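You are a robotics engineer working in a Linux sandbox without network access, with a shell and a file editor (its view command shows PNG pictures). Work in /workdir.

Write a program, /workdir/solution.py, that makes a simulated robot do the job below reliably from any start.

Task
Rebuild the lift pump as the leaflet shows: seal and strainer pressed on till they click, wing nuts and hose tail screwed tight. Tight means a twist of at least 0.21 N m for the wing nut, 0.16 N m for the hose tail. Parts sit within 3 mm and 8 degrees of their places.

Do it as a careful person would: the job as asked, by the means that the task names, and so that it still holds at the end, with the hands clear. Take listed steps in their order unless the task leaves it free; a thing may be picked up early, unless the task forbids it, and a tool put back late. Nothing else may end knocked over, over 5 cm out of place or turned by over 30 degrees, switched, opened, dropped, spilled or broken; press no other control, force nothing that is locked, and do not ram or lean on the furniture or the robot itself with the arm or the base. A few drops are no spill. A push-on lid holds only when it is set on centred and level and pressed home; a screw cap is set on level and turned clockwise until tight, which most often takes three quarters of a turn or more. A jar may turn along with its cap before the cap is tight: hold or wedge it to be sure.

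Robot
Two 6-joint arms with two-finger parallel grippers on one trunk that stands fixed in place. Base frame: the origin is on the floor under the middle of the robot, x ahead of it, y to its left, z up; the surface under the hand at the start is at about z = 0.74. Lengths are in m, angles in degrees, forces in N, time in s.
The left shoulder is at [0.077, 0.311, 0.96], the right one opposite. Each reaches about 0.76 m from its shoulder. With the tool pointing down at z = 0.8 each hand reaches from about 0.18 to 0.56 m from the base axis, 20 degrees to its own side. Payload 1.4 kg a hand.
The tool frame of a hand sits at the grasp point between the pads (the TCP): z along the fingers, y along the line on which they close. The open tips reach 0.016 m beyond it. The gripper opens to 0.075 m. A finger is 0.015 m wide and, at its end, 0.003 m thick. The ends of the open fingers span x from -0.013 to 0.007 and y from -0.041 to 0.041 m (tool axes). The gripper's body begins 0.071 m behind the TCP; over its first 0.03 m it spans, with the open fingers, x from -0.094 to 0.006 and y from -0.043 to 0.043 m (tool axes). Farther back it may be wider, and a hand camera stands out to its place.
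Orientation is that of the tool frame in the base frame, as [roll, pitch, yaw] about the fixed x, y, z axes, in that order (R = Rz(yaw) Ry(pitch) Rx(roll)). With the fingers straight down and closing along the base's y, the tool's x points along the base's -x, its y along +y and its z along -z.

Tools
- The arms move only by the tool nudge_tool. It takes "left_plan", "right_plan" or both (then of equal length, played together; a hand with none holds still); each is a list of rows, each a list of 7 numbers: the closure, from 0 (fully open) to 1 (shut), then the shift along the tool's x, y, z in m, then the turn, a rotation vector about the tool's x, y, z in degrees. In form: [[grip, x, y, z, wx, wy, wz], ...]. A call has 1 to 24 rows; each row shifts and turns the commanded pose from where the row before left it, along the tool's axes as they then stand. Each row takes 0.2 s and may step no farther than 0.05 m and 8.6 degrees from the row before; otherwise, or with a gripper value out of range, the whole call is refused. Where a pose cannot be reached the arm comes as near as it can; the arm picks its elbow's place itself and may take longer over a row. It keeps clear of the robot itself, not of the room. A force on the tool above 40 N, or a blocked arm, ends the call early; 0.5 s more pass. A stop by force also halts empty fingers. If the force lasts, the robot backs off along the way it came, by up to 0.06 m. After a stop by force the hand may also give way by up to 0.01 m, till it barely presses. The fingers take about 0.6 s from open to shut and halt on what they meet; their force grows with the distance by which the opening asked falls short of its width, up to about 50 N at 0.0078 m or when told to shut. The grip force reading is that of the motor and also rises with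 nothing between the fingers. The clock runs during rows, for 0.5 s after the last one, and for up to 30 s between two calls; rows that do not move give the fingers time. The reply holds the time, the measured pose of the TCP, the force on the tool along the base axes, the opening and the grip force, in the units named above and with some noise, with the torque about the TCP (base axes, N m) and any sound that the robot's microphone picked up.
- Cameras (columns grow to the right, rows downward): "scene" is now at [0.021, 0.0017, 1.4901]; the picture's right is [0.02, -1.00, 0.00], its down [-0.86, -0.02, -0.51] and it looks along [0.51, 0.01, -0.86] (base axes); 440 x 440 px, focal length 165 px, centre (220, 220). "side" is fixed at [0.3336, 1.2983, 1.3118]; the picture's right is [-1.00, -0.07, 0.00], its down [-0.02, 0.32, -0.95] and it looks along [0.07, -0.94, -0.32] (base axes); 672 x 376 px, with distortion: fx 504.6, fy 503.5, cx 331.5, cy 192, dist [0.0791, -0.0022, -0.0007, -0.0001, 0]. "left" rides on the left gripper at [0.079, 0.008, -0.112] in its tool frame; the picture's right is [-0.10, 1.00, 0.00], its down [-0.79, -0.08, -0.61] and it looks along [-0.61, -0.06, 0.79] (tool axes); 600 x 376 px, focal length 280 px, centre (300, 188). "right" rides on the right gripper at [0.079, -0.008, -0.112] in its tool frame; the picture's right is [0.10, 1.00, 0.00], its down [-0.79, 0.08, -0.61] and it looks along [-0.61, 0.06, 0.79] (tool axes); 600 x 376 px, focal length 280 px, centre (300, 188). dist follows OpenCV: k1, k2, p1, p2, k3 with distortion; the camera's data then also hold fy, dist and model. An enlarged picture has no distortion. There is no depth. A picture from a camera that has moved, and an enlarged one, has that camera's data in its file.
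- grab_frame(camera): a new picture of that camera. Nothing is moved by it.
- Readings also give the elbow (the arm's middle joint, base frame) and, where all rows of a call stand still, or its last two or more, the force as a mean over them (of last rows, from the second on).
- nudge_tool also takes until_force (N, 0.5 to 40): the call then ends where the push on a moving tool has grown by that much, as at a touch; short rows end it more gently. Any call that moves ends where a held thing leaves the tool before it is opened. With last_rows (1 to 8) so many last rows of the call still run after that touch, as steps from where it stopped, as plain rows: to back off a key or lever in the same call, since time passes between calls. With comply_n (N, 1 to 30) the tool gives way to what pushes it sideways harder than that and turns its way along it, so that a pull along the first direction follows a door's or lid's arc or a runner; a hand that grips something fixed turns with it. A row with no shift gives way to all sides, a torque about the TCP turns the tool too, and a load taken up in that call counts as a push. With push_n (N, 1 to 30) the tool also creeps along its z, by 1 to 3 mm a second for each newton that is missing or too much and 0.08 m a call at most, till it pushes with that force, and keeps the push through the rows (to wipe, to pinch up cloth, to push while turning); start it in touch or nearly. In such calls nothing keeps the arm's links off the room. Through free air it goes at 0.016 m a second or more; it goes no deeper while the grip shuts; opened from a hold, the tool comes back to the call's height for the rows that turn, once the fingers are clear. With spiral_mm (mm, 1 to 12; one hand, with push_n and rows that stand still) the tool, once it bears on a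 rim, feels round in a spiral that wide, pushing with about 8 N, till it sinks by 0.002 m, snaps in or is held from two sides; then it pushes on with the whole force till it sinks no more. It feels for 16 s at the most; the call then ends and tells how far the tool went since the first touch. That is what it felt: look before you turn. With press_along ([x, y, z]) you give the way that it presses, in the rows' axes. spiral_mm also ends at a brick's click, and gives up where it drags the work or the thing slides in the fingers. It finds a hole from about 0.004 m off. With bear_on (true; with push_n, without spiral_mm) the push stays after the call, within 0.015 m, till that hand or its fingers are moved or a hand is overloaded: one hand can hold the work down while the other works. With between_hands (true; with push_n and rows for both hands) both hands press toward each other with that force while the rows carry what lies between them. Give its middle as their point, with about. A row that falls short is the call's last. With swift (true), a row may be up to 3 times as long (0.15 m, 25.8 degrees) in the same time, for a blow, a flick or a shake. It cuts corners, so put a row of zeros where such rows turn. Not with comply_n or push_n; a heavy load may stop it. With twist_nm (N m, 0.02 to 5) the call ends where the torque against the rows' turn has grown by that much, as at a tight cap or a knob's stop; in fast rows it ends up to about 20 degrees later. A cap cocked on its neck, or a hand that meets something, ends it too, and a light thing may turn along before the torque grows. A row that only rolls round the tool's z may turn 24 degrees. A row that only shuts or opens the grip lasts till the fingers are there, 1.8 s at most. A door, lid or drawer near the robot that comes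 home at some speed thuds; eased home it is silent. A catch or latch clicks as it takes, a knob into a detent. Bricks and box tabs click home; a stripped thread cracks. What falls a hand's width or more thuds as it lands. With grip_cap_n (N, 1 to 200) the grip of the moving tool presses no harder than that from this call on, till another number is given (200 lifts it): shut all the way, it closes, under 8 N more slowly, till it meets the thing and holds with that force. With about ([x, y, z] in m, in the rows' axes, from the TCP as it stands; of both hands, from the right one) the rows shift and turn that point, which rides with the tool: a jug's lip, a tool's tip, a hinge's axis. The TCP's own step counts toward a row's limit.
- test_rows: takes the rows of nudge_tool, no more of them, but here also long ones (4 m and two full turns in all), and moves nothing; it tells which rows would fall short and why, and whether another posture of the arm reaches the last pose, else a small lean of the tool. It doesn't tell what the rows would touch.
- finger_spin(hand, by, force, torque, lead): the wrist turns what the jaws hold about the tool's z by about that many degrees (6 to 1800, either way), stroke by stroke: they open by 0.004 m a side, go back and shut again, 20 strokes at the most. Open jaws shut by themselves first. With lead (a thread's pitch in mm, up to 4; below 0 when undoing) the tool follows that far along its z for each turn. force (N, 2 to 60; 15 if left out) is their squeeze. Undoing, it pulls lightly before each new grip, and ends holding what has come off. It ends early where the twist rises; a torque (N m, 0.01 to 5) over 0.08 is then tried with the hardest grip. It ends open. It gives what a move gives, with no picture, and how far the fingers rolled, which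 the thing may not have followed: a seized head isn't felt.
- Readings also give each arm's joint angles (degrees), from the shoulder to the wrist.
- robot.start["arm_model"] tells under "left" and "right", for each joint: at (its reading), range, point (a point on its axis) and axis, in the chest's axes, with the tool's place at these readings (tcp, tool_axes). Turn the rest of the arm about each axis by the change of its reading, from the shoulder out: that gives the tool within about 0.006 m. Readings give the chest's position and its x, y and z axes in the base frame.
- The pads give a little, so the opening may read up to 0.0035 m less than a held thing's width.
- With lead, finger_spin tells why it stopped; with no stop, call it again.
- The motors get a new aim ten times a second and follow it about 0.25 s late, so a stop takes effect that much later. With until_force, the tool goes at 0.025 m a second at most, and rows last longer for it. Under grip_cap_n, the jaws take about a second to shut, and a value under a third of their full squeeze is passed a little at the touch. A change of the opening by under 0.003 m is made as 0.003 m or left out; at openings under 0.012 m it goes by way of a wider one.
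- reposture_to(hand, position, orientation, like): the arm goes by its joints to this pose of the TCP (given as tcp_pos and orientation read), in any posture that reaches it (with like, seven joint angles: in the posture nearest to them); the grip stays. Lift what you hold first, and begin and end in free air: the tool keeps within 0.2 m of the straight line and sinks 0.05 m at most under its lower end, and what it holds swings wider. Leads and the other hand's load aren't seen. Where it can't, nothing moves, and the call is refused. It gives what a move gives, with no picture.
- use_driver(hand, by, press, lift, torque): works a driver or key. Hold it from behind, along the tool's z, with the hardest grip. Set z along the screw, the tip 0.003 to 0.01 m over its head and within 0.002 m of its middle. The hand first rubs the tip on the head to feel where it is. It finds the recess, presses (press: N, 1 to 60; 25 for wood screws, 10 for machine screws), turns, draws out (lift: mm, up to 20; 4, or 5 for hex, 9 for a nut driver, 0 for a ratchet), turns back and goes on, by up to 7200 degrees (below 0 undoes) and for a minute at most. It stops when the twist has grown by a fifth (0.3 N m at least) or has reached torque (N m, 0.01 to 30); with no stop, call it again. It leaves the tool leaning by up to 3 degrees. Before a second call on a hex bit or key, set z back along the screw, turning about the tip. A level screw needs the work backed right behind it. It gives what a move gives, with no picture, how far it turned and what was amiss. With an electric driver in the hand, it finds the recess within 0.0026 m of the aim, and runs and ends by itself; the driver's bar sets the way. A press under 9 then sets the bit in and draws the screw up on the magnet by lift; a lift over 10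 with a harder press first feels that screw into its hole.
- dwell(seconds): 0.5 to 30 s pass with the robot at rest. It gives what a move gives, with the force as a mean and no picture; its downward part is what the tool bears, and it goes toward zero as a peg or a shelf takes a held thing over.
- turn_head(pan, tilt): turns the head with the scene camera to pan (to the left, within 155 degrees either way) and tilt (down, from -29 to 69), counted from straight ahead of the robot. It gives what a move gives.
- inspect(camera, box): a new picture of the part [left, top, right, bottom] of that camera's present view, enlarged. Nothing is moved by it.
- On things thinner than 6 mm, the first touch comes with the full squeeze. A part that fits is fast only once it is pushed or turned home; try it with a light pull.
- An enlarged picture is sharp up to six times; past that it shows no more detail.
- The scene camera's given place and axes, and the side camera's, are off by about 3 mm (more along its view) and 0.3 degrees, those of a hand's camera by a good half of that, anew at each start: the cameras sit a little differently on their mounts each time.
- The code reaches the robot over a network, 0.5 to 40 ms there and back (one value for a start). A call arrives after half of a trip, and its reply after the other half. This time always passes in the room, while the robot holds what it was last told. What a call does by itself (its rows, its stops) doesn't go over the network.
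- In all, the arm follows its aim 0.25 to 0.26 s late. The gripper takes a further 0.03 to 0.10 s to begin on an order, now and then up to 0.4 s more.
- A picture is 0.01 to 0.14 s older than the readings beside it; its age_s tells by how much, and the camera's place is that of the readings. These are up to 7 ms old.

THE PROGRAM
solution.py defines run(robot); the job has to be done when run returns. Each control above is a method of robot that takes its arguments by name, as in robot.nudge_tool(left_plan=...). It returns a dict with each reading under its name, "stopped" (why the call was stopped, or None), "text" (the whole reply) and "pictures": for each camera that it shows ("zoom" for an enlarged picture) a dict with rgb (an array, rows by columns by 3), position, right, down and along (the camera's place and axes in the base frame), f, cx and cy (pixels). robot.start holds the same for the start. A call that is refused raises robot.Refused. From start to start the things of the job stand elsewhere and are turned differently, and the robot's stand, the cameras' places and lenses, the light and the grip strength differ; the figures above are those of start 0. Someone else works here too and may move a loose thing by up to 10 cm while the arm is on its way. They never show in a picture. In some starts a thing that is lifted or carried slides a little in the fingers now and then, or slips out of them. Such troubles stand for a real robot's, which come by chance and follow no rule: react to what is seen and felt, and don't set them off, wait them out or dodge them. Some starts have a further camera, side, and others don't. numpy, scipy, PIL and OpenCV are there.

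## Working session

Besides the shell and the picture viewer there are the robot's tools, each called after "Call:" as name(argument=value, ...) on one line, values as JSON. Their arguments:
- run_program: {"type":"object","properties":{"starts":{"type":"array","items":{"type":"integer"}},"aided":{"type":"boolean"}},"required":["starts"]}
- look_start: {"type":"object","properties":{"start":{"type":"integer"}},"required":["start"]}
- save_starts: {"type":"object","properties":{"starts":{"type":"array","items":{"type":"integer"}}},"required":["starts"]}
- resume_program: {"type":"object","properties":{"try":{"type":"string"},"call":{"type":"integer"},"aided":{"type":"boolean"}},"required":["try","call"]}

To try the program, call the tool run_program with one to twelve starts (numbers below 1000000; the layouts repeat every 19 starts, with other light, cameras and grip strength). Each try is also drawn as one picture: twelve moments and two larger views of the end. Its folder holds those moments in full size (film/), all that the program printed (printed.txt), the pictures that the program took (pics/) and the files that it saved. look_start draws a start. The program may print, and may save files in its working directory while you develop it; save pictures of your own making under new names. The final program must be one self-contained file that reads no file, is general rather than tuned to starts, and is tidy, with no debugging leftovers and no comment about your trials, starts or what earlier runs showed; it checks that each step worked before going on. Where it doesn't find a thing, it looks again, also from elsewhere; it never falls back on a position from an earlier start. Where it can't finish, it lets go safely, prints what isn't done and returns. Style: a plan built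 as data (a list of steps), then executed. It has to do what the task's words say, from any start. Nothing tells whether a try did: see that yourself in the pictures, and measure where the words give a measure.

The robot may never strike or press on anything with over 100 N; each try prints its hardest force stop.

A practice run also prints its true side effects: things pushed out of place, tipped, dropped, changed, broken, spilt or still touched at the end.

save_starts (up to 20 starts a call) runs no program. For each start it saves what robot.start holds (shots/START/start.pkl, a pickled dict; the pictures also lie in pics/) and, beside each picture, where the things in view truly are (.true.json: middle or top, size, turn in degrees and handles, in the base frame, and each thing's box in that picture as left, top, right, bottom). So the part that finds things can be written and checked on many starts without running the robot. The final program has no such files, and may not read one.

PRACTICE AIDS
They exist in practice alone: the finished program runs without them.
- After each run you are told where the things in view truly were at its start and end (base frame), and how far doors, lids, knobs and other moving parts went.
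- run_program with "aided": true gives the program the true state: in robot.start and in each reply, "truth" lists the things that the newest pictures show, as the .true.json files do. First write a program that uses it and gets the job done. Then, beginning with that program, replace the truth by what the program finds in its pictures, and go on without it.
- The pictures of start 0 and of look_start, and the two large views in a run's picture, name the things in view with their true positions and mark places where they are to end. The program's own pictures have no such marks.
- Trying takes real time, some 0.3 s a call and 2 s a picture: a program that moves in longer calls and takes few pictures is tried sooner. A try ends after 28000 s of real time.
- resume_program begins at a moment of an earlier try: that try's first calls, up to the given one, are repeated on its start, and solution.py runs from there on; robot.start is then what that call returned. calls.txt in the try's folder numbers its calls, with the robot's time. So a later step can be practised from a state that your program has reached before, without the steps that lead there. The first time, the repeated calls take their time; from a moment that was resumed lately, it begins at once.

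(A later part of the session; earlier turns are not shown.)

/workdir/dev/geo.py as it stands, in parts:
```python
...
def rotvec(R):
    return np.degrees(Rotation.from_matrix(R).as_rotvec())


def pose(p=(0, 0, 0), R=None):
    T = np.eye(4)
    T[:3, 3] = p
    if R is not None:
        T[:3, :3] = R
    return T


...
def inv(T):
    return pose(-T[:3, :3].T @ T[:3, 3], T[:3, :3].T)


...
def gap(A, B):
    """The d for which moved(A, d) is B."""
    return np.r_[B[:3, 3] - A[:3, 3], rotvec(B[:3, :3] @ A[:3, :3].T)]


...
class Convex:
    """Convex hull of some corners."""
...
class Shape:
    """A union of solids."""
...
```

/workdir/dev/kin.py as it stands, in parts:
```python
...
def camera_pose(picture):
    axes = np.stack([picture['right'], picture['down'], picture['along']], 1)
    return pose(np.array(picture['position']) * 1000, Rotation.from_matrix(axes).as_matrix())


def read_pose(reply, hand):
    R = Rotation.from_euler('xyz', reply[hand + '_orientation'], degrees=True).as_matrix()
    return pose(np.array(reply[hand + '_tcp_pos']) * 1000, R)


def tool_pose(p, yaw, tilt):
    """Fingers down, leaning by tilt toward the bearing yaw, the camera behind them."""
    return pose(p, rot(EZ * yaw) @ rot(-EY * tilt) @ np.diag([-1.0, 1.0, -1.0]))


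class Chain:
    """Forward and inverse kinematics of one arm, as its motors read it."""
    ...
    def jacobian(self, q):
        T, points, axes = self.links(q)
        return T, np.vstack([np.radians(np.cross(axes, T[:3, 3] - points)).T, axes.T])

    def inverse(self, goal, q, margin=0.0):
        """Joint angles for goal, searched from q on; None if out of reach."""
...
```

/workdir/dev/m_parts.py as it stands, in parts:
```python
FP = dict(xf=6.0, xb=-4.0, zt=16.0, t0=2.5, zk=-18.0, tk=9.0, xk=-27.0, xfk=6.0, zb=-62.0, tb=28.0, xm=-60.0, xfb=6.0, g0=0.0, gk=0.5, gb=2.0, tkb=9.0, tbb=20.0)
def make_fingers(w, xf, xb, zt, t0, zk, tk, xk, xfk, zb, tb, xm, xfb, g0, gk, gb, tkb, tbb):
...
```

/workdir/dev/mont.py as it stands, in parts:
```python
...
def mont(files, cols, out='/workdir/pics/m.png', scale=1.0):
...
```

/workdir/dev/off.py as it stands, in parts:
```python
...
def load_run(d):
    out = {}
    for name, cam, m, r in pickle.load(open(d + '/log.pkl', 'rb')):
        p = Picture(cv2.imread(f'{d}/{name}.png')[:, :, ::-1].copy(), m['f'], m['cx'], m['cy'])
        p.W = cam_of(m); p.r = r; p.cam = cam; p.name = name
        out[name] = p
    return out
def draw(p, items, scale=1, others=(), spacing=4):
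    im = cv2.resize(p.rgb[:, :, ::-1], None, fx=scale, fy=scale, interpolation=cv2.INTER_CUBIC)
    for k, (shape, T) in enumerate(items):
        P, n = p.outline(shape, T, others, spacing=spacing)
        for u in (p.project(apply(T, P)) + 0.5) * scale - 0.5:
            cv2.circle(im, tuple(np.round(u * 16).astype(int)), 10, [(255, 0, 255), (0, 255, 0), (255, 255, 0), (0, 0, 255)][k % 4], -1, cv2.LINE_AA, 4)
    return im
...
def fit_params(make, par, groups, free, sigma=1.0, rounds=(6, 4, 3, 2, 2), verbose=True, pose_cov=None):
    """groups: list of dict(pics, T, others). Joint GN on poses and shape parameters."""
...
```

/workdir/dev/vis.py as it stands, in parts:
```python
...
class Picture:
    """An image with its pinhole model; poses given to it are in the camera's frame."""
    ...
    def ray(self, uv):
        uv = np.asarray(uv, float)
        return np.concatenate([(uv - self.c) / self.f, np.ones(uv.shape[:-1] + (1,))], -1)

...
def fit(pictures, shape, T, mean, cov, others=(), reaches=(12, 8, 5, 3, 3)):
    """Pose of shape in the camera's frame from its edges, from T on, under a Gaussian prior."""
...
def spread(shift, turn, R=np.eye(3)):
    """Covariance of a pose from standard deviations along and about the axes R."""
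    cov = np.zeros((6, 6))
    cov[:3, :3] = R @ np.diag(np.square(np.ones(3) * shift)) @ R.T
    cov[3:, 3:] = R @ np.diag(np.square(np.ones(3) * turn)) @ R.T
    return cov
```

View /workdir/start0/pics/000_side.png

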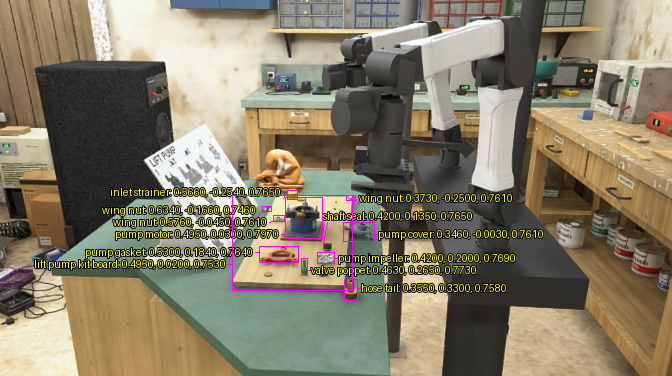

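```bash
cd /workdir; ls runs; ls pics; cat t10.py; cat dev/e6.py; head -c 5000 all_truth.txt
```

```text
002_start0
003_start0
004_start0
005_start16
006_start0
007_start0
007_start19
007_start8
008_start0
a.png
m.png
exec(open('dev/off.py').read()); exec(open('dev/kin.py').read())
from scipy.optimize import least_squares
log = {n:(cam,m,r) for n,cam,m,r in pickle.load(open('runs/007_start8/log.pkl','rb'))}
moves, st = pickle.load(open('runs/007_start8/moves.pkl','rb'))
B = pose([395,20,754])
for h in ('right','left'):
    ch = Chain(st,h); data=[]
    TCs=[inv(read_pose(r,h))@cam_of(m) for n,(cam,m,r) in log.items() if cam==h]
    TC = pose(np.mean([t[:3,3] for t in TCs],0), Rotation.from_matrix([t[:3,:3] for t in TCs]).mean().as_matrix())
    print('TC scatter', np.std([gap(TC,t) for t in TCs],0))
    for n,T,_ in pickle.load(open('cal8b.pkl','rb')):
        cam,m,r = log[n+'_full']
        if cam!=h or n+'_z' not in log: continue
        q = np.array(r[h+'_joint angles'])[JOINTS]; q = ch.inverse(cam_of(m)@inv(TC), q)
        mv=[x for x in moves if x[3]['time_s']==r['time_s']][0]
        data.append((q, B@inv(T)@inv(TC), np.sign(mv[2]-mv[1]), mv[2]-mv[1]))
    def grav(q):
        T,P,A = ch.links(q); com = apply(T,[-35,0,-100]); out=np.zeros(6)
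        for m,c,k in ((1.5,(P[1]+P[2])/2,2),(1.0,(P[2]+P[3])/2,3),(0.45,P[4],4),(0.4,P[5],5),(0.75,com,6)):
            out[:k]+= (np.cross((c-P[:k])/1000,[0,0,-9.81*m])*A[:k]).sum(1)
        return out
    G=[grav(d[0]) for d in data]
    def res(x,use):
        out=[]
        for (q,W,s,_),g in zip(data,G):
            dq = x[:6].copy()
            if 'g' in use: dq+= x[6:12]*g
            if 'b' in use: dq+= x[12:18]*s
            if 's' in use: dq+= x[30:36]*np.tanh(g/0.1)
            if 'k' in use: dq+= x[36:42]*(q-ch.home)/100
            if 'h' in use: dq+= x[42:48]*np.sin(np.radians(q))+x[48:54]*np.cos(np.radians(q))
            T = ch.forward(q+dq)
            if 'c' in use: T = T@moved(np.eye(4),x[18:24])
            if 'w' in use: T = moved(pose(B[:3,3]),x[24:30])@inv(pose(B[:3,3]))@T
            out.append(gap(T,W)*[1,1,1,4,4,4])
        return np.r_[np.ravel(out), x*0.05]
    for use in ('','c','cw','cwg','cwb','cwgb','cwgbs','cwgbk','cwgbh'):
        f=least_squares(res,np.zeros(54),args=(use,),max_nfev=8); r=f.fun[:-54].reshape(-1,6)/[1,1,1,4,4,4]
        print(h,use.ljust(6),len(data),'rms',r.std(0))
        if use in('cwgb','cwgbs','cwgbk'): print(f.x.reshape(-1,6)[:7])
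    dq=np.array([ch.inverse(W,q)-q for q,W,s,_ in data])
    pickle.dump((data,G,dq),open(f'dq_{h}.pkl','wb'))
import pickle
def run(robot):
    dog = watchdog(500)
    rng = np.random.default_rng(1)
    log = []; state = {'r': robot.start}; out = []
    def shot(name, cam, box=None):
        p = robot.grab_frame(camera=cam)['pictures'][cam] if box is None else robot.inspect(camera=cam, box=[int(x) for x in box])['pictures']['zoom']
        cv2.imwrite(name + '.png', p['rgb'][:, :, ::-1])
        log.append((name, cam, {k: v for k, v in p.items() if k != 'rgb'}, {k: v for k, v in state['r'].items() if k != 'pictures'}))
        return p
    def goto(h, T):
        state['r'] = robot.reposture_to(hand=h, position=list(map(float, T[:3, 3] / 1000)), orientation=list(map(float, Rotation.from_matrix(T[:3, :3]).as_euler('xyz', degrees=True))))
    def grip(h, g):
        state['r'] = robot.nudge_tool(**{h + '_plan': [[g, 0, 0, 0, 0, 0, 0]]})
    h = 'right'; ch = Chain(robot.start, h)
    T = tool_pose([440, -50, 900], 35, 20); goto(h, T); q0 = ch.inverse(T, ch.home); cur = [q0]
    def play(qs, tag):
        Ts = [ch.forward(q) for q in cur + qs]
        rows = [[0.0, *map(float, d[:3, 3] / 1000), *map(float, rotvec(d[:3, :3]))] for d in [inv(a) @ b for a, b in zip(Ts, Ts[1:])]]
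        state['r'] = robot.nudge_tool(right_plan=rows); cur[0] = qs[-1]
        out.append((tag, qs[-1] - q0, ch.inverse(read_pose(state['r'], h), q0) - q0, state['r']['right_wrist_force']))
    one = np.ones(6)
    for x in list(np.arange(1, 13)) + list(np.arange(11, -13, -1)) + list(np.arange(-11, 1)):
        play([q0 + 0.08 * x * one], 'stair')
    for i in range(8):
        t = q0 + rng.uniform(-0.3, 0.3, 6)
        play([t - 1.5 * one, t - 1.5 * one, t - 1.0 * one, t - 0.5 * one, t], 'app')
    for i in range(8):
        t = q0 + rng.uniform(-0.3, 0.3, 6)
        play([t - 1.5 * one, t - 1.5 * one] + [t - x * one for x in (1.0, 0.6, 0.4, 0.3, 0.2, 0.15, 0.1, 0.05, 0, 0)], 'slow')
    for i in range(8):
        t = q0 + rng.uniform(-0.5, 0.5, 6)
        play([t + a * (-1) ** k * one for k, a in enumerate(np.linspace(0.9, 0, 12))], 'dither')
    pickle.dump(out, open('fr.pkl', 'wb'))
    goto('right', tool_pose([400, -60, 930], 30, 15))
    for g in (0.0, 0.6, 1.0):
        grip('right', g)
        shot(f'own{g}_full', 'right')
        shot(f'own{g}_z', 'right', [200, 125, 400, 250])
    shot('own1_zz', 'right', [250, 135, 350, 198])
    grip('right', 0.5)
    TC = inv(read_pose(robot.start, 'left')) @ camera_pose(robot.start['pictures']['left'])
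    for i, (yr, tr, yl, tl) in enumerate([(0, 10, -85, 50), (60, 30, -60, 45), (90, 60, -70, 40), (20, 60, -80, 35)]):
        goto('right', tool_pose([400, -60, 950], yr, tr))
        V = tool_pose([0, 0, 0], yl, tl); C = V @ TC
        V[:3, 3] = np.array([400, -60, 965]) - C[:3, :3] @ unit(np.array([0, -0.3, 1])) * 300 - C[:3, 3]
        try: goto('left', V)
        except robot.Refused as e: print(i, e); continue
        p = shot(f'x{i}_full', 'left')
        shot(f'x{i}_z', 'left', [180, 30, 420, 180])
    pickle.dump(log, open('log.pkl', 'wb'))
    dog.cancel()
== 0 [0.26 0.47 0.99] [ 0.31 -0.13  0.99] [1.4, 59.6] 4 165
   tail 0.355 0.33 0.758 46 0;   strainer 0.566 -0.254 0.765 16 0;   cover 0.346 -0.003 0.761 7 13;   motor 0.495 0.03 0.797 -90 0;   poppet 0.463 0.265 0.773 -56 0;   nut 0.373 -0.25 0.761 33 90;   nut 0.576 -0.045 0.761 -156 90;   nut 0.634 -0.166 0.746 55 117;
== 1 [0.24 0.48 1.03] [ 0.26 -0.1   1.02] [1.4, 59.2] 4 178
   tail 0.568 0.312 0.772 95 0;   strainer 0.344 -0.129 0.751 -68 0;   cover 0.593 -0.157 0.766 -10 0;   motor 0.495 0.08 0.797 -90 0;   poppet 0.61 0.358 0.773 148 0;   nut 0.323 0.01 0.747 -26 90;   nut 0.402 -0.111 0.761 -21 90;   nut 0.493 -0.103 0.761 -164 90;
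== 2 [0.29 0.41 0.99] [ 0.29 -0.17  0.99] [-1.3, 58.1] 4 201
   tail 0.421 0.287 0.758 -1 0;   strainer 0.46 -0.215 0.765 76 0;   cover 0.367 -0.227 0.766 114 0;   motor 0.495 -0.02 0.797 -90 0;   poppet 0.519 0.246 0.773 -74 0;   nut 0.32 -0.054 0.747 82 90;   nut 0.325 0.088 0.747 -122 90;   nut 0.442 -0.339 0.747 68 90;
== 3 [0.28 0.43 0.99] [ 0.28 -0.18  0.99] [-7.9, 53.9] 4 198
   tail 0.641 0.225 0.758 81 0;   strainer 0.582 -0.241 0.765 124 0;   cover 0.33 -0.041 0.757 -136 14;   motor 0.495 -0.02 0.797 -90 0;   poppet 0.343 0.207 0.759 71 0;   nut 0.451 -0.258 0.761 142 90;   nut 0.539 -0.344 0.747 -11 90;   nut 0.631 -0.098 0.749 -103 76;
== 4 [0.26 0.46 0.99] [ 0.3  -0.15  1.02] [-7.2, 54.6] 4 196
   tail 0.615 0.292 0.753 81 107;   strainer 0.292 -0.089 0.751 120 0;   cover 0.312 0.016 0.764 -28 14;   motor 0.445 0.03 0.797 -90 0;   poppet 0.42 0.254 0.773 -34 0;   nut 0.292 -0.219 0.747 30 90;   nut 0.391 -0.287 0.747 -81 90;   nut 0.561 -0.239 0.761 6 90;
== 5 [0.3  0.15 0.99] [ 0.26 -0.09  0.99] [-0.2, 64.0] 4 184
   tail 0.512 0.251 0.772 131 0;   strainer 0.489 0.061 0.765 -13 0;   leaflet 0.662 -0.006 0.873 -94 0;   cover 0.332 -0.224 0.766 -43 0;   motor 0.395 0.03 0.797 -90 0;   poppet 0.244 0.236 0.759 -81 0;   nut 0.242 -0.118 0.747 -136 90;   nut 0.28 -0.071 0.761 -131 90;   nut 0.5 -0.057 0.761 166 90;
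== 6 [0.31 0.13 0.99] [ 0.29 -0.17  0.99] [-1.8, 64.2] 4 190
   tail 0.488 0.271 0.772 -66 0;   strainer 0.239 -0.072 0.751 -6 0;   leaflet 0.666 0.012 0.873 -91 0;{'name': 'orange t-shirt', 'centre': [0.534, -0.422, 0.777], 'corners': [[0.582, -0.34, 0.746], [0.473, -0.328, 0.745], [0.499, -0.496, 0.742], [0.608, -0.51, 0.742]], 'top_z': 0.865, 'own_corners': [[0.462, -0.421, 0.741], [0.533, -0.408, 0.742], [0.586, -0.511, 0.741], [0.485, -0.348, 0.742]], 'lies_open': 0.18, 'neck': [0.623, -0.433, 0.745], 'box': [0, 170, 71, 264]}
   cover 0.354 -0.285 0.762 -161 19;   motor 0.395 0.03 0.797 -90 0;   poppet 0.412 0.297 0.773 -99 0;   nut 0.233 -0.224 0.747 -63 90;   nut 0.507 0.136 0.761 90 90;   nut 0.533 -0.108 0.749 -89 0;
== 7 [0.33 0.22 0.99] [ 0.27 -0.06  0.99] [19.1, 66.2] 4 215
   tail 0.491 0.267 0.763 156 30;   strainer 0.313 -0.086 0.765 -179 0;   leaflet 0.633 -0.025 0.873 -84 0;   cover 0.201 0.006 0.761 -167 14;   motor 0.345 0.03 0.797 -90 0;   poppet 0.254 0.362 0.759 -21 0;   nut 0.201 -0.167 0.747 136 90;   nut 0.227 -0.087 0.761 -23 90;   nut 0.438 0.072 0.761 49 90;
== 8 [0.26 0.08 0.99] [ 0.29 -0.17  1.02] [7.1, 65.5] 4 221
   tail 0.346 0.331 0.763 8 29;   strainer 0.246 -0.225 0.751 101 0;{'name': 'orange t-shirt', 'centre': [0.534, -0.422, 0.777], 'corners': [[0.582, -0.34, 0.746], [0.473, -0.328, 0.745], [0.499, -0.496, 0.742], [0.608, -0.51, 0.742]], 'top_z': 0.865, 'own_corners': [[0.462, -0.421, 0.741], [0.533, -0.408, 0.742], [0.586, -0.511, 0.741], [0.485, -0.348, 0.742]], 'lies_open': 0.18, 'neck': [0.623, -0.433, 0.745], 'box': [1, 202, 123, 306]}
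   cover 0.394 -0.115 0.766 -88 0;   motor 0.395 0.03 0.797 -90 0;   poppet 0.243 0.292 0.759 -168 0;   nut 0.252 0.193 0.747 56 90;   nut 0.338 -0.268 0.761 -153 90;   nut 0.506 -0.055 0.761 180 90;
== 9 [0.27 0.45 0.99] [ 0.31 -0.13  0.99] [-3.0, 52.2] 4 180
   tail 0.575 0.257 0.772 103 0;   strainer 0.459 -0.295 0.751 -129 0;   cover 0.507 -0.162 0.766 -40 0;   motor 0.495 0.03 0.797 -90 0;   poppet 0.632 0.304 0.759 95 0;   nut 0.346 -0.28 0.747 70 90;   nut 0.348 -0.201 0.747 9 90;   nut 0.386 -0.094 0.761 -94 90;
== 10 [0.28 0.44 0.99] [ 0.28 -0.18  0.99] [-4.3, 57.0] 4 184
   tail 0.373 0.307 0.758 123 0;   strainer 0.407 -0.342 0.751 22 0;   cover 0.314 -0.025 0.766 -176 0;   motor 0.445 -0.02 0.797 -90 0;   poppet 0.457 0.323 0.759 -57 0;   nut 0.294 -0.12 0.747 86 90;   nut 0.303 -0.259 0.747 -19 90;   nut 0.335 -0.214 0.761 -13 90;
== 11 [0.31 0.12 0.99] [ 0.29 -0.16  0.99] [6.0, 62.8] 4 181
   tail 0.339 0.279 0.772 -145 0;   strainer 0.557 -0.058 0.765 73 0;   leaflet 0.713 -0.011 0.873 -92 0;{'name': 'orange t-shirt', 'centre': [0.584, -0.422, 0.777], 'corners': [[0.632, -0.34, 0.746], [0.523, -0.328, 0.745], [0.549, -0.496, 0.742], [0.658, -0.51, 0.742]], 'top_z': 0.865, 'own_corners': [[0.512, -0.421, 0.741], [0.583, -0.408, 0.742], [0.636, -0.511, 0.741], [0.535, -0.348, 0.742]], 'lies_open': 0.18, 'neck': [0.673, -0.433, 0.745], 'box': [0, 177, 72, 270]}
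```

```bash
cd /workdir; cat t13.py; cat dev/mont.py; ls runs/008_start0 runs/005_start16 runs/004_start0 runs/003_start0; head -20 runs/008_start0/calls.txt; tail -30 runs/008_start0/calls.txt | cut -c1-200
```

```text
exec(open('dev/off.py').read()); exec(open('dev/m_pump.py').read()); exec(open('dev/m_parts.py').read()); exec(open('dev/kin.py').read())
R = load_run('runs/005_start16'); PT=pickle.load(open('parts_T.pkl','rb'))
n,T,_=PT['impeller'][0]; p=R[n]
def back(p,T,uv,z):
    C=inv(T); d=C[:3,:3]@p.ray(np.array(uv,float)); return C[:3,3]+d*(z-C[2,3])/d[2]
# rectified impeller at vane height
xs,ys=np.meshgrid(np.arange(-22,22,0.1),np.arange(22,-22,-0.1)); im=p.sample(p.project(apply(T,np.stack([xs,ys,9.3+0*xs],-1))))
g=im.mean(2)
for r in (9,11,13,15,17,19):
    a=np.arange(0,360,0.5); v=cv2.remap(g,(220+10*r*np.cos(np.radians(a))).astype(np.float32)[None],(220-10*r*np.sin(np.radians(a))).astype(np.float32)[None],1)[0].reshape(6,-1).mean(0)
    v=np.convolve(np.r_[v,v,v],np.ones(9),'same')[120:240]; print(r,a[v.argmax()],end='; ')
print()
R = load_run('runs/008_start0')
print([ (n,R[n].r['right_opening']) for n in R if n.endswith('full')])
G=[]
TCn={}
for h in ('left','right'):
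    TCs=[]
    for s in range(19):
        st=pickle.load(open(f'shots/{s}/start.pkl','rb')); TCs.append(inv(read_pose(st,h))@camera_pose(st['pictures'][h]))
    TCn[h]=pose(np.mean([t[:3,3] for t in TCs],0), Rotation.from_matrix([t[:3,:3] for t in TCs]).mean().as_matrix()); print(TCn[h].round(4).tolist(), np.std([gap(TCn[h],t) for t in TCs],0))
ims=[]
for n in ('own0.0_z','own0.6_z','own1_zz'):
    p=R[n]; ims.append(draw(p,[(make_fingers(1000*p.r['right_opening'],**FP),inv(TCn['right']))]))
for n in ('x0_z','x1_z','x3_z'):
    p=R[n]; S=make_fingers(1000*p.r['right_opening'],**FP); T0=inv(p.W)@read_pose(p.r,'right')
    sc,T=search(p,S,[T0@pose(R=rot(v)) for v in ([0,0,0],[0,3,0],[0,-3,0])],100)[0]; f=fit([p],S,T,T,spread(6,3))
    ims.append(draw(p,[(S,f.T)]))
mont(ims,3)
import sys, cv2, numpy as np, os
def mont(files, cols, out='/workdir/pics/m.png', scale=1.0):
    ims = []
    for f in files:
        im = cv2.imread(f) if isinstance(f, str) else f.copy()
        if scale != 1: im = cv2.resize(im, None, fx=scale, fy=scale, interpolation=cv2.INTER_AREA if scale < 1 else cv2.INTER_CUBIC)
        if isinstance(f, str): cv2.putText(im, os.path.basename(f)[:-4], (3, 14), 0, 0.5, (0, 0, 255), 1)
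        ims.append(im)
    H = max(i.shape[0] for i in ims); W = max(i.shape[1] for i in ims)
    ims = [cv2.copyMakeBorder(i, 0, H - i.shape[0], 0, W - i.shape[1], 0) for i in ims]
    while len(ims) % cols: ims.append(ims[0] * 0)
    cv2.imwrite(out, np.vstack([np.hstack(ims[i:i + cols]) for i in range(0, len(ims), cols)]))
if __name__ == '__main__':
    mont(sys.argv[3:], int(sys.argv[1]), scale=float(sys.argv[2]))
runs/003_start0:
a0.png
a1.png
a2.png
b0.png
b1.png
b2.png
b3.png
b4.png
b5.png
calls.txt
film
film.png
log.pkl
pics
printed.txt
solution.py

runs/004_start0:
a0.png
calls.txt
film
film.png
l0.png
l1.png
l10.png
l11.png
l2.png
l3.png
l4.png
l5.png
l6.png
l7.png
l8.png
l9.png
log.pkl
pics
printed.txt
solution.py

runs/005_start16:
calls.txt
cover_r0.png
cover_r0_full.png
cover_r1.png
cover_r1_full.png
cover_r2.png
cover_r2_full.png
film
film.png
gasket_l0.png
gasket_l0_full.png
gasket_l1.png
gasket_l1_full.png
impeller_l0.png
impeller_l0_full.png
impeller_l1.png
impeller_l1_full.png
log.pkl
motor_l1.png
motor_l1_full.png
motor_r1.png
motor_r1_full.png
motor_r2.png
motor_r2_full.png
nut_r0.png
nut_r0_full.png
nut_r1.png
nut_r1_full.png
nut_r2.png
nut_r2_full.png
pics
poppet_l0.png
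poppet_l0_full.png
poppet_l1.png
poppet_l1_full.png
printed.txt
seal_l0.png
seal_l0_full.png
seal_l1.png
seal_l1_full.png
solution.py
strainer_r1.png
strainer_r1_full.png
tail_l0.png
tail_l0_full.png
tail_l1.png
tail_l1_full.png

runs/008_start0:
calls.txt
film
film.png
fr.pkl
log.pkl
own0.0_full.png
own0.0_z.png
own0.6_full.png
own0.6_z.png
own1.0_full.png
own1.0_z.png
own1_zz.png
pics
printed.txt
solution.py
x0_full.png
x0_z.png
x1_full.png
x1_z.png
x2_full.png
x2_z.png
x3_full.png
x3_z.png
1 1.0 s reposture_to
2 1.7 s nudge_tool
3 2.4 s nudge_tool
4 3.1 s nudge_tool
5 3.9 s nudge_tool
6 4.6 s nudge_tool
7 5.3 s nudge_tool
8 6.0 s nudge_tool
9 6.8 s nudge_tool
10 7.5 s nudge_tool
11 8.2 s nudge_tool
12 8.9 s nudge_tool
13 9.6 s nudge_tool
14 10.3 s nudge_tool
15 11.1 s nudge_tool
16 11.8 s nudge_tool
17 12.5 s nudge_tool
18 13.2 s nudge_tool
19 14.0 s nudge_tool
20 14.7 s nudge_tool
72 91.7 s nudge_tool
73 94.7 s nudge_tool
74 95.4 s reposture_to
75 96.2 s nudge_tool
76 96.2 s grab_frame
77 96.2 s inspect
78 97.3 s nudge_tool
79 97.3 s grab_frame
80 97.4 s inspect
81 98.3 s nudge_tool
82 98.3 s grab_frame
83 98.3 s inspect
84 98.4 s inspect
85 99.5 s nudge_tool
86 100.4 s reposture_to
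87 101.8 s reposture_to
88 101.8 s grab_frame
89 101.8 s inspect
90 102.9 s reposture_to
91 103.8 s reposture_to
92 103.8 s grab_frame
93 103.8 s inspect
94 104.8 s reposture_to
95 105.8 s reposture_to
96 105.8 s grab_frame
97 105.8 s inspect
98 107.0 s reposture_to
99 108.0 s reposture_to
100 108.0 s grab_frame
101 108.0 s inspect
```

```bash
cd /workdir; cat > t14.py <<'E'
exec(open('dev/off.py').read()); exec(open('dev/kin.py').read())
st = pickle.load(open('shots/0/start.pkl','rb'))
out = pickle.load(open('runs/008_start0/fr.pkl','rb'))
ch = Chain(st,'right'); q0 = ch.inverse(tool_pose([440,-50,900],35,20), ch.home)
T,J = ch.jacobian(q0); print(q0); print(J)
E = np.array([c-m for t,c,m,f in out]); F=np.array([f for t,c,m,f in out])
A = np.c_[np.radians(E), np.ones(len(E))]
X = np.linalg.lstsq(A,F,rcond=None)[0]; print(X.T, (A@X-F).std(0), F.std(0))
Jm = np.vstack([np.degrees(J[:3])/1000, J[3:]]); Ji = np.linalg.inv(Jm.T)[:3]
M = np.vstack([np.c_[Ji*np.radians(e), np.eye(3)] for e in E]); k=np.linalg.lstsq(M,F.ravel(),rcond=None)[0]; print(k,(M@k-F.ravel()).std())
print(st['arm_model']['right'])
E
python3 t14.py; python3 - <<'E'
import json,glob
for s in range(19):
    for t in json.load(open(f'/workdir/shots/{s}/pics/000_scene.true.json')) if isinstance(json.load(open(f'/workdir/shots/{s}/pics/000_scene.true.json')),list) else json.load(open(f'/workdir/shots/{s}/pics/000_scene.true.json'))['things']:
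        if 'leaflet' in t['name'] or 'board' in t['name']: print(s,{k:v for k,v in t.items() if k not in('box','handles')})
E
```

```text
[33.28 33.33 79.51 47.16 89.41 -1.63]
[[-4.36 -0.88 -4.1  -3.51  1.59 -0.44]
 [ 6.64 -0.58 -2.69 -2.31 -2.43  0.63]
 [ 0.   -7.59 -5.06 -0.71 -0.01 -0.  ]
 [ 0.   -0.55 -0.55 -0.55 -0.79  0.28]
 [ 0.    0.84  0.84  0.84 -0.52  0.2 ]
 [ 1.    0.   -0.    0.   -0.34 -0.94]]
[[-608.48  -35.2    36.85  162.63  432.79  -40.11   -0.05]
 [-444.86  -38.3    40.5   107.61  270.94  -18.83   -0.05]
 [-101.4    84.42   91.46   99.7    89.87  -71.72   -0.08]] [2.27 1.47 0.8 ] [2.45 1.61 1.01]
[-25.38  -9.33 -17.86  33.21  -9.84   0.14  -0.24  -0.16  -0.37] 1.7573601240727925
{'at': [29.87, 13.7, 0.0, 86.16, 79.51, 89.59, 29.73], 'range': [[-148.0, 173.0], [-88.0, 118.0], [0.0, 0.0], [2.0, 175.0], [-88.0, 88.0], [2.0, 178.0], [-118.0, 118.0]], 'point': [[0.06, -0.3, -0.0409], [0.0773, -0.29, 0.0], [0.0773, -0.29, 0.0], [0.1316, -0.2589, 0.2565], [0.3498, -0.1335, 0.2736], [0.3847, -0.1135, 0.2001], [0.3507, -0.1327, 0.1643]], 'axis': [[0.0, 0.0, 1.0], [-0.4981, 0.8671, 0.0], [0.0, 0.0, 0.0], [-0.4981, 0.8671, 0.0], [-0.4981, 0.8671, 0.0], [-0.8671, -0.498, -0.0109], [0.0059, 0.0116, -0.9999]], 'slides': [False, False, False, False, False, False, False], 'tcp': [0.3075, -0.1313, 0.0331], 'tool_axes': [[-1.0, -0.0024, -0.0059], [-0.0025, 0.9999, 0.0116], [0.0059, 0.0116, -0.9999]]}
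0 {'name': 'lift pump kit board', 'centre': [0.495, 0.02, 0.753], 'size': [0.58, 0.25, 0.026], 'yaw': -90.0, 'tilt': 0, 'foot_top_z': [0.74, 0.766]}
1 {'name': 'lift pump kit board', 'centre': [0.495, 0.07, 0.753], 'size': [0.58, 0.25, 0.026], 'yaw': -90.0, 'tilt': 0, 'foot_top_z': [0.74, 0.766]}
2 {'name': 'lift pump kit board', 'centre': [0.495, -0.03, 0.753], 'size': [0.58, 0.25, 0.026], 'yaw': -90.0, 'tilt': 0, 'foot_top_z': [0.74, 0.766]}
3 {'name': 'lift pump kit board', 'centre': [0.495, -0.03, 0.753], 'size': [0.58, 0.25, 0.026], 'yaw': -90.0, 'tilt': 0, 'foot_top_z': [0.74, 0.766]}
4 {'name': 'lift pump kit board', 'centre': [0.445, 0.02, 0.753], 'size': [0.58, 0.25, 0.026], 'yaw': -90.0, 'tilt': 0, 'foot_top_z': [0.74, 0.766]}
5 {'name': 'lift pump kit board', 'centre': [0.395, 0.02, 0.753], 'size': [0.58, 0.25, 0.026], 'yaw': -90.0, 'tilt': 0, 'foot_top_z': [0.74, 0.766]}
5 {'name': 'lift pump leaflet', 'centre': [0.662, -0.006, 0.873], 'size': [0.42, 0.193, 0.265], 'yaw': -94.0, 'tilt': 0, 'foot_top_z': [0.74, 1.005]}
6 {'name': 'lift pump kit board', 'centre': [0.395, 0.02, 0.753], 'size': [0.58, 0.25, 0.026], 'yaw': -90.0, 'tilt': 0, 'foot_top_z': [0.74, 0.766]}
6 {'name': 'lift pump leaflet', 'centre': [0.666, 0.012, 0.873], 'size': [0.42, 0.193, 0.265], 'yaw': -91.0, 'tilt': 0, 'foot_top_z': [0.74, 1.005]}
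7 {'name': 'lift pump kit board', 'centre': [0.345, 0.02, 0.753], 'size': [0.58, 0.25, 0.026], 'yaw': -90.0, 'tilt': 0, 'foot_top_z': [0.74, 0.766]}
7 {'name': 'lift pump leaflet', 'centre': [0.633, -0.025, 0.873], 'size': [0.42, 0.193, 0.265], 'yaw': -84.0, 'tilt': 0, 'foot_top_z': [0.74, 1.005]}
8 {'name': 'lift pump kit board', 'centre': [0.395, 0.02, 0.753], 'size': [0.58, 0.25, 0.026], 'yaw': -90.0, 'tilt': 0, 'foot_top_z': [0.74, 0.766]}
9 {'name': 'lift pump kit board', 'centre': [0.495, 0.02, 0.753], 'size': [0.58, 0.25, 0.026], 'yaw': -90.0, 'tilt': 0, 'foot_top_z': [0.74, 0.766]}
10 {'name': 'lift pump kit board', 'centre': [0.445, -0.03, 0.753], 'size': [0.58, 0.25, 0.026], 'yaw': -90.0, 'tilt': 0, 'foot_top_z': [0.74, 0.766]}
11 {'name': 'lift pump kit board', 'centre': [0.445, 0.02, 0.753], 'size': [0.58, 0.25, 0.026], 'yaw': -90.0, 'tilt': 0, 'foot_top_z': [0.74, 0.766]}
11 {'name': 'lift pump leaflet', 'centre': [0.713, -0.011, 0.873], 'size': [0.42, 0.193, 0.265], 'yaw': -92.0, 'tilt': 0, 'foot_top_z': [0.74, 1.005]}
12 {'name': 'lift pump kit board', 'centre': [0.495, 0.07, 0.753], 'size': [0.58, 0.25, 0.026], 'yaw': -90.0, 'tilt': 0, 'foot_top_z': [0.74, 0.766]}
13 {'name': 'lift pump kit board', 'centre': [0.395, 0.02, 0.753], 'size': [0.58, 0.25, 0.026], 'yaw': -90.0, 'tilt': 0, 'foot_top_z': [0.74, 0.766]}
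13 {'name': 'lift pump leaflet', 'centre': [0.679, -0.025, 0.873], 'size': [0.42, 0.193, 0.265], 'yaw': -90.0, 'tilt': 0, 'foot_top_z': [0.74, 1.005]}
14 {'name': 'lift pump kit board', 'centre': [0.495, -0.03, 0.753], 'size': [0.58, 0.25, 0.026], 'yaw': -90.0, 'tilt': 0, 'foot_top_z': [0.74, 0.766]}
15 {'name': 'lift pump kit board', 'centre': [0.545, 0.02, 0.753], 'size': [0.58, 0.25, 0.026], 'yaw': -90.0, 'tilt': 0, 'foot_top_z': [0.74, 0.766]}
16 {'name': 'lift pump kit board', 'centre': [0.345, 0.02, 0.753], 'size': [0.58, 0.25, 0.026], 'yaw': -90.0, 'tilt': 0, 'foot_top_z': [0.74, 0.766]}
16 {'name': 'lift pump leaflet', 'centre': [0.629, -0.004, 0.873], 'size': [0.42, 0.193, 0.265], 'yaw': -95.0, 'tilt': 0, 'foot_top_z': [0.74, 1.005]}
17 {'name': 'lift pump kit board', 'centre': [0.395, 0.02, 0.753], 'size': [0.58, 0.25, 0.026], 'yaw': -90.0, 'tilt': 0, 'foot_top_z': [0.74, 0.766]}
17 {'name': 'lift pump leaflet', 'centre': [0.671, -0.027, 0.873], 'size': [0.42, 0.193, 0.265], 'yaw': -80.0, 'tilt': 0, 'foot_top_z': [0.74, 1.005]}
18 {'name': 'lift pump kit board', 'centre': [0.395, -0.03, 0.753], 'size': [0.58, 0.25, 0.026], 'yaw': -90.0, 'tilt': 0, 'foot_top_z': [0.74, 0.766]}
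18 {'name': 'lift pump leaflet', 'centre': [0.662, -0.093, 0.873], 'size': [0.42, 0.193, 0.265], 'yaw': -91.0, 'tilt': 0, 'foot_top_z': [0.74, 1.005]}
```

```bash
cd /workdir/runs/008_start0; python3 ../../dev/mont.py 3 1 x0_full.png x1_full.png x3_full.png x0_z.png x1_z.png x3_z.png x2_z.png own0.6_z.png own1_zz.png
```

```text
(no output)
```

View /workdir/pics/m.png

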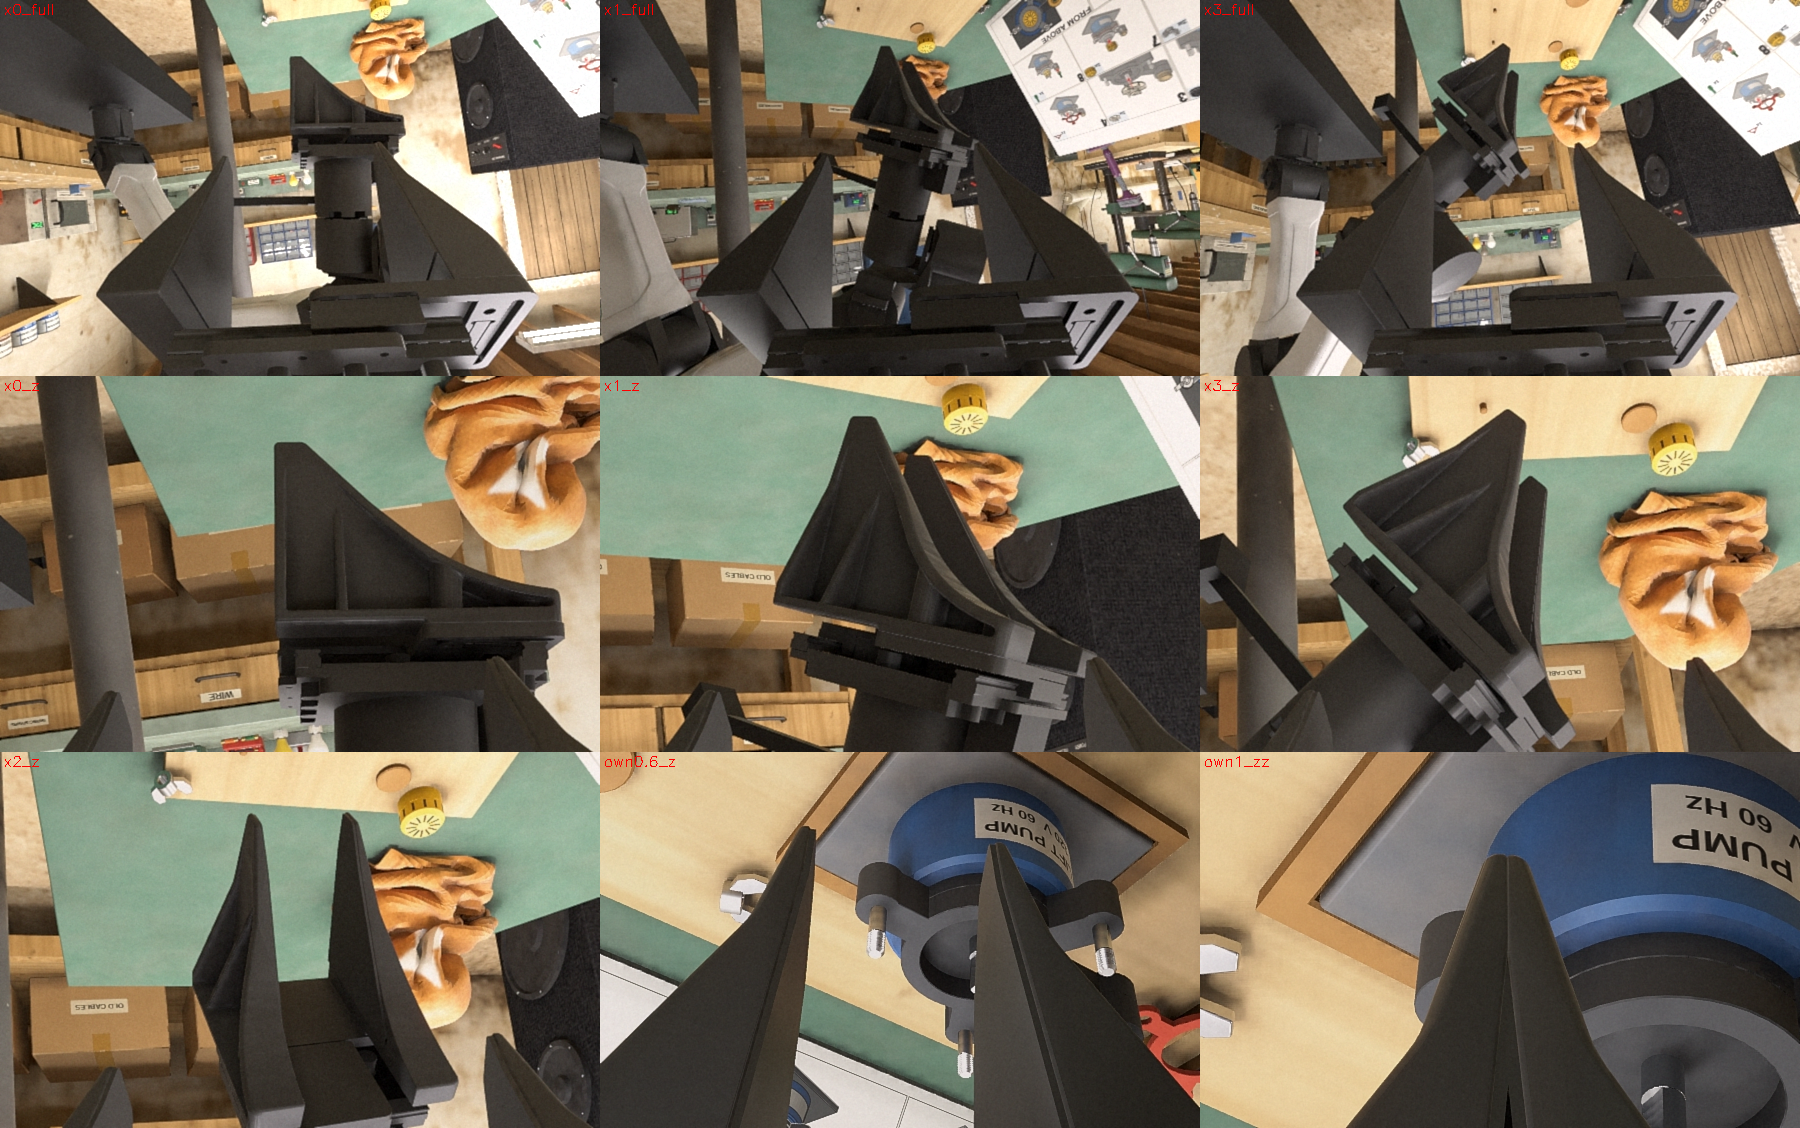

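```bash
cd /workdir; cat > t15.py <<'E'
exec(open('dev/off.py').read()); exec(open('dev/m_pump.py').read()); exec(open('dev/m_parts.py').read()); exec(open('dev/kin.py').read())
R = load_run('runs/008_start0')
TCn={}; ST=[pickle.load(open(f'shots/{s}/start.pkl','rb')) for s in range(19)]
for h in ('left','right'):
    TCs=[inv(read_pose(st,h))@camera_pose(st['pictures'][h]) for st in ST]
    TCn[h]=pose(np.mean([t[:3,3] for t in TCs],0), Rotation.from_matrix([t[:3,:3] for t in TCs]).mean().as_matrix()); print(TCn[h][:3,3], rotvec(TCn[h][:3,:3]), np.std([gap(TCn[h],t) for t in TCs],0), [round(st['pictures'][h]['f'],1) for st in ST[:6]])
pickle.dump(TCn,open('tcn.pkl','wb'))
# side profile: back-project the near finger of x0_z on its mid plane
p=R['x0_z']; C=inv(read_pose(p.r,'right'))@p.W; w=1000*p.r['right_opening']; print(w, C[:3,3])
def back(uv,y):
    d=C[:3,:3]@p.ray(np.array(uv,float)); return C[:3,3]+d*(y-C[1,3])/d[1]
s=np.sign(C[1,3])
for uv,t in [((276,68),2),((303,68),2),((330,92),3),((380,140),6),((420,175),9),((470,198),12),((555,215),15),((563,250),20),((277,235),26),((278,262),26),((282,345),20),((548,300),20)]: print(uv, back(uv,s*(w/2+t)))
for uv in [(335,330),(480,330)]: print(uv, back(uv,0))
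p=R['x0_full']
for uv in [(235,200),(316,200),(316,160),(372,160),(316,255),(372,255),(330,285)]: print(uv, back(uv,0))
# mean start picture
for h in ('left','right'):
    cv2.imwrite(f'pics/mean_{h}.png', np.mean([st['pictures'][h]['rgb'][:,:,::-1] for st in ST],0).astype(np.uint8))
ims=[]
for h in ('left','right'):
    m=ST[0]['pictures'][h]; P=Picture(cv2.imread(f'pics/mean_{h}.png')[:,:,::-1].copy(),m['f'],m['cx'],m['cy'])
    ims.append(draw(P,[(make_fingers(75,**FP),inv(TCn[h]))],scale=2)[200:])
mont(ims,1)
E
python3 t15.py
```

```text
[  78.93    7.65 -111.87] [-28.44 -31.36  91.8 ] [0.36 0.44 0.17 0.06 0.05 0.06] [280.2, 280.2, 280.2, 280.2, 280.2, 280.2]
[  78.79   -7.67 -112.05] [-30.55 -27.72  81.12] [0.47 0.38 0.14 0.07 0.05 0.06] [280.2, 280.2, 280.2, 280.2, 280.2, 280.2]
38.0 [  -8.38  282.36 -111.77]
(276, 68) [ 9.9  21.   22.75]
(303, 68) [-0.32 21.   23.89]
(330, 92) [-11.48  22.    15.26]
(380, 140) [-31.89  25.    -2.37]
(420, 175) [-47.61  28.   -15.12]
(470, 198) [-66.16  31.   -22.76]
(555, 215) [-96.69  34.   -26.71]
(563, 250) [-98.82  39.   -40.58]
(277, 235) [  1.86  45.   -47.62]
(278, 262) [  0.56  45.   -56.86]
(282, 345) [ -3.61  39.   -84.37]
(548, 300) [-95.06  39.   -58.85]
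(335, 330) [-23.59   0.   -71.68]
(480, 330) [-82.33   0.   -65.53]
(235, 200) [  51.12    0.   -118.51]
(316, 200) [ -29.78    0.   -110.23]
(316, 160) [-25.76   0.   -69.91]
(372, 160) [-82.49   0.   -63.97]
(316, 255) [ -35.24    0.   -164.88]
(372, 255) [ -91.19    0.   -159.34]
(330, 285) [ -52.07    0.   -192.96]
```

View /workdir/pics/m.png

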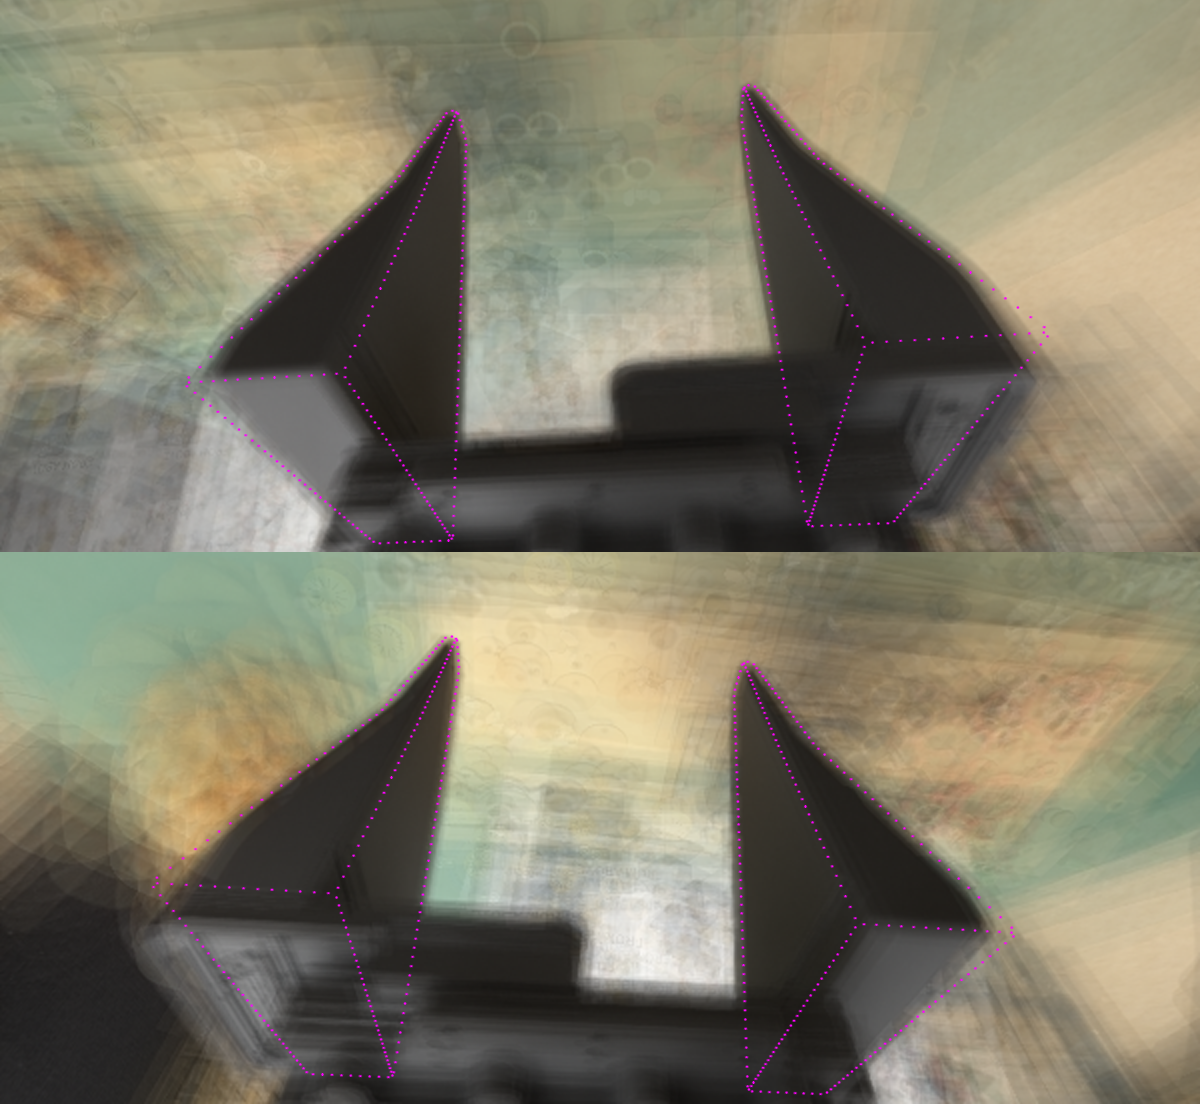

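```bash
cd /workdir; cat > t16.py <<'E'
exec(open('dev/off.py').read()); exec(open('dev/kin.py').read())
R = load_run('runs/008_start0'); TCn=pickle.load(open('tcn.pkl','rb')); ST=[pickle.load(open(f'shots/{s}/start.pkl','rb')) for s in range(19)]
def mk(w, xf, xb, zt, t0, zk, tk, xk, zb, tb, xm, g0, gk, gb):
    S=[]
    for s in (-1,1):
        tip=[(xf,g0,zt),(xb,g0,zt),(xf,t0,zt),(xb,t0,zt)]
        mid=[(xf,gk,zk),(xk,gk,zk),(xf,tk,zk),(xk,tk*0.6,zk)]
        base=[(xf,gb,zb),(xm,gb,zb),(xf,tb,zb),(xm,tb*0.5,zb)]
        for c in (tip+mid,mid+base): S.append(Convex([(x,s*(w/2+y),z) for x,y,z in c]))
    class Cut(Shape):
        def visible_edges(self,eye,step,wanted=None):
            P,D=Shape.visible_edges(self,eye,step,wanted); k=(P[:,2]>zb+1)&(np.abs(P[:,2]-zk)>0.01)
            return P[k],D[k]
    return Cut(*S)
par=dict(w=75.0,xf=6.0,xb=-4.0,zt=15.5,t0=2.3,zk=-18.0,tk=8.5,xk=-37.0,zb=-48.0,tb=21.0,xm=-62.0,g0=0.0,gk=0.3,gb=1.2)
G=[]
for st in ST:
    for h in ('left','right'):
        m=st['pictures'][h]; P=Picture(m['rgb'],m['f'],m['cx'],m['cy']); T0=inv(TCn[h])
        f=fit([P],mk(**par),T0,T0,spread(1.7,0.25),reaches=(6,4,3))
        G.append(dict(pics=[P],T=f.T,mean=T0,cov=spread(1.5,0.25),h=h))
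par=fit_params(mk,par,G,['xb','t0','zk','tk','xk','tb','xm','gk','gb'],sigma=2,rounds=(3,3,2,2))
for h in ('left','right'):
    d=np.array([gap(np.eye(4),TCn[h]@g['T']) for g in G if g['h']==h]); print(h,d.mean(0),d.std(0))
ims=[]
for n in ('own0.0_z','own0.6_z','own1.0_z','own0.0_full'):
    p=R[n]; S=mk(**{**par,'w':1000*p.r['right_opening']}); T0=inv(TCn['right'])
    f=fit([p],S,T0,T0,spread(1.5,0.25),reaches=(14,10,6,4,3,3)); print(n,p.r['right_opening'],f.share,gap(np.eye(4),TCn['right']@f.T), np.sqrt(np.diag(np.linalg.inv(f.info+np.linalg.inv(spread(1.5,0.25))))))
    ims.append(draw(p,[(S,f.T)],scale=1.5))
mont(ims,2)
E
python3 t16.py
```

```text
share 0.724 xb=-5.99(±0.18), t0=2.96, zk=-11.12(±0.24), tk=7.81, xk=-29.80(±0.26), tb=23.30, xm=-64.41(±0.35), gk=1.04, gb=3.36
left [-0.67 -0.37  0.31  0.01 -0.02  0.03] [1.38 0.96 1.39 0.1  0.07 0.08]
right [-1.32 -0.1   0.25 -0.02 -0.02 -0.1 ] [1.32 0.98 1.53 0.08 0.08 0.07]
own0.0_z 0.075 0.5273651351531503 [-2.02  0.21 -0.24  0.07 -0.   -0.  ] [0.07 0.12 0.19 0.19 0.15 0.11]
own0.6_z 0.0302 0.32362302955243305 [-1.15  0.53  1.46  0.11  0.04  0.12] [0.05 0.28 0.6  0.2  0.11 0.16]
own1.0_z 0.0 0.2880177128859625 [-2.93  0.57 -1.59 -0.01 -0.    0.01] [0.06 0.18 1.45 0.21 0.15 0.17]
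own0.0_full 0.075 0.6776126491880111 [-2.01  0.16 -0.56  0.04  0.   -0.06] [0.14 0.25 0.5  0.21 0.21 0.16]
```

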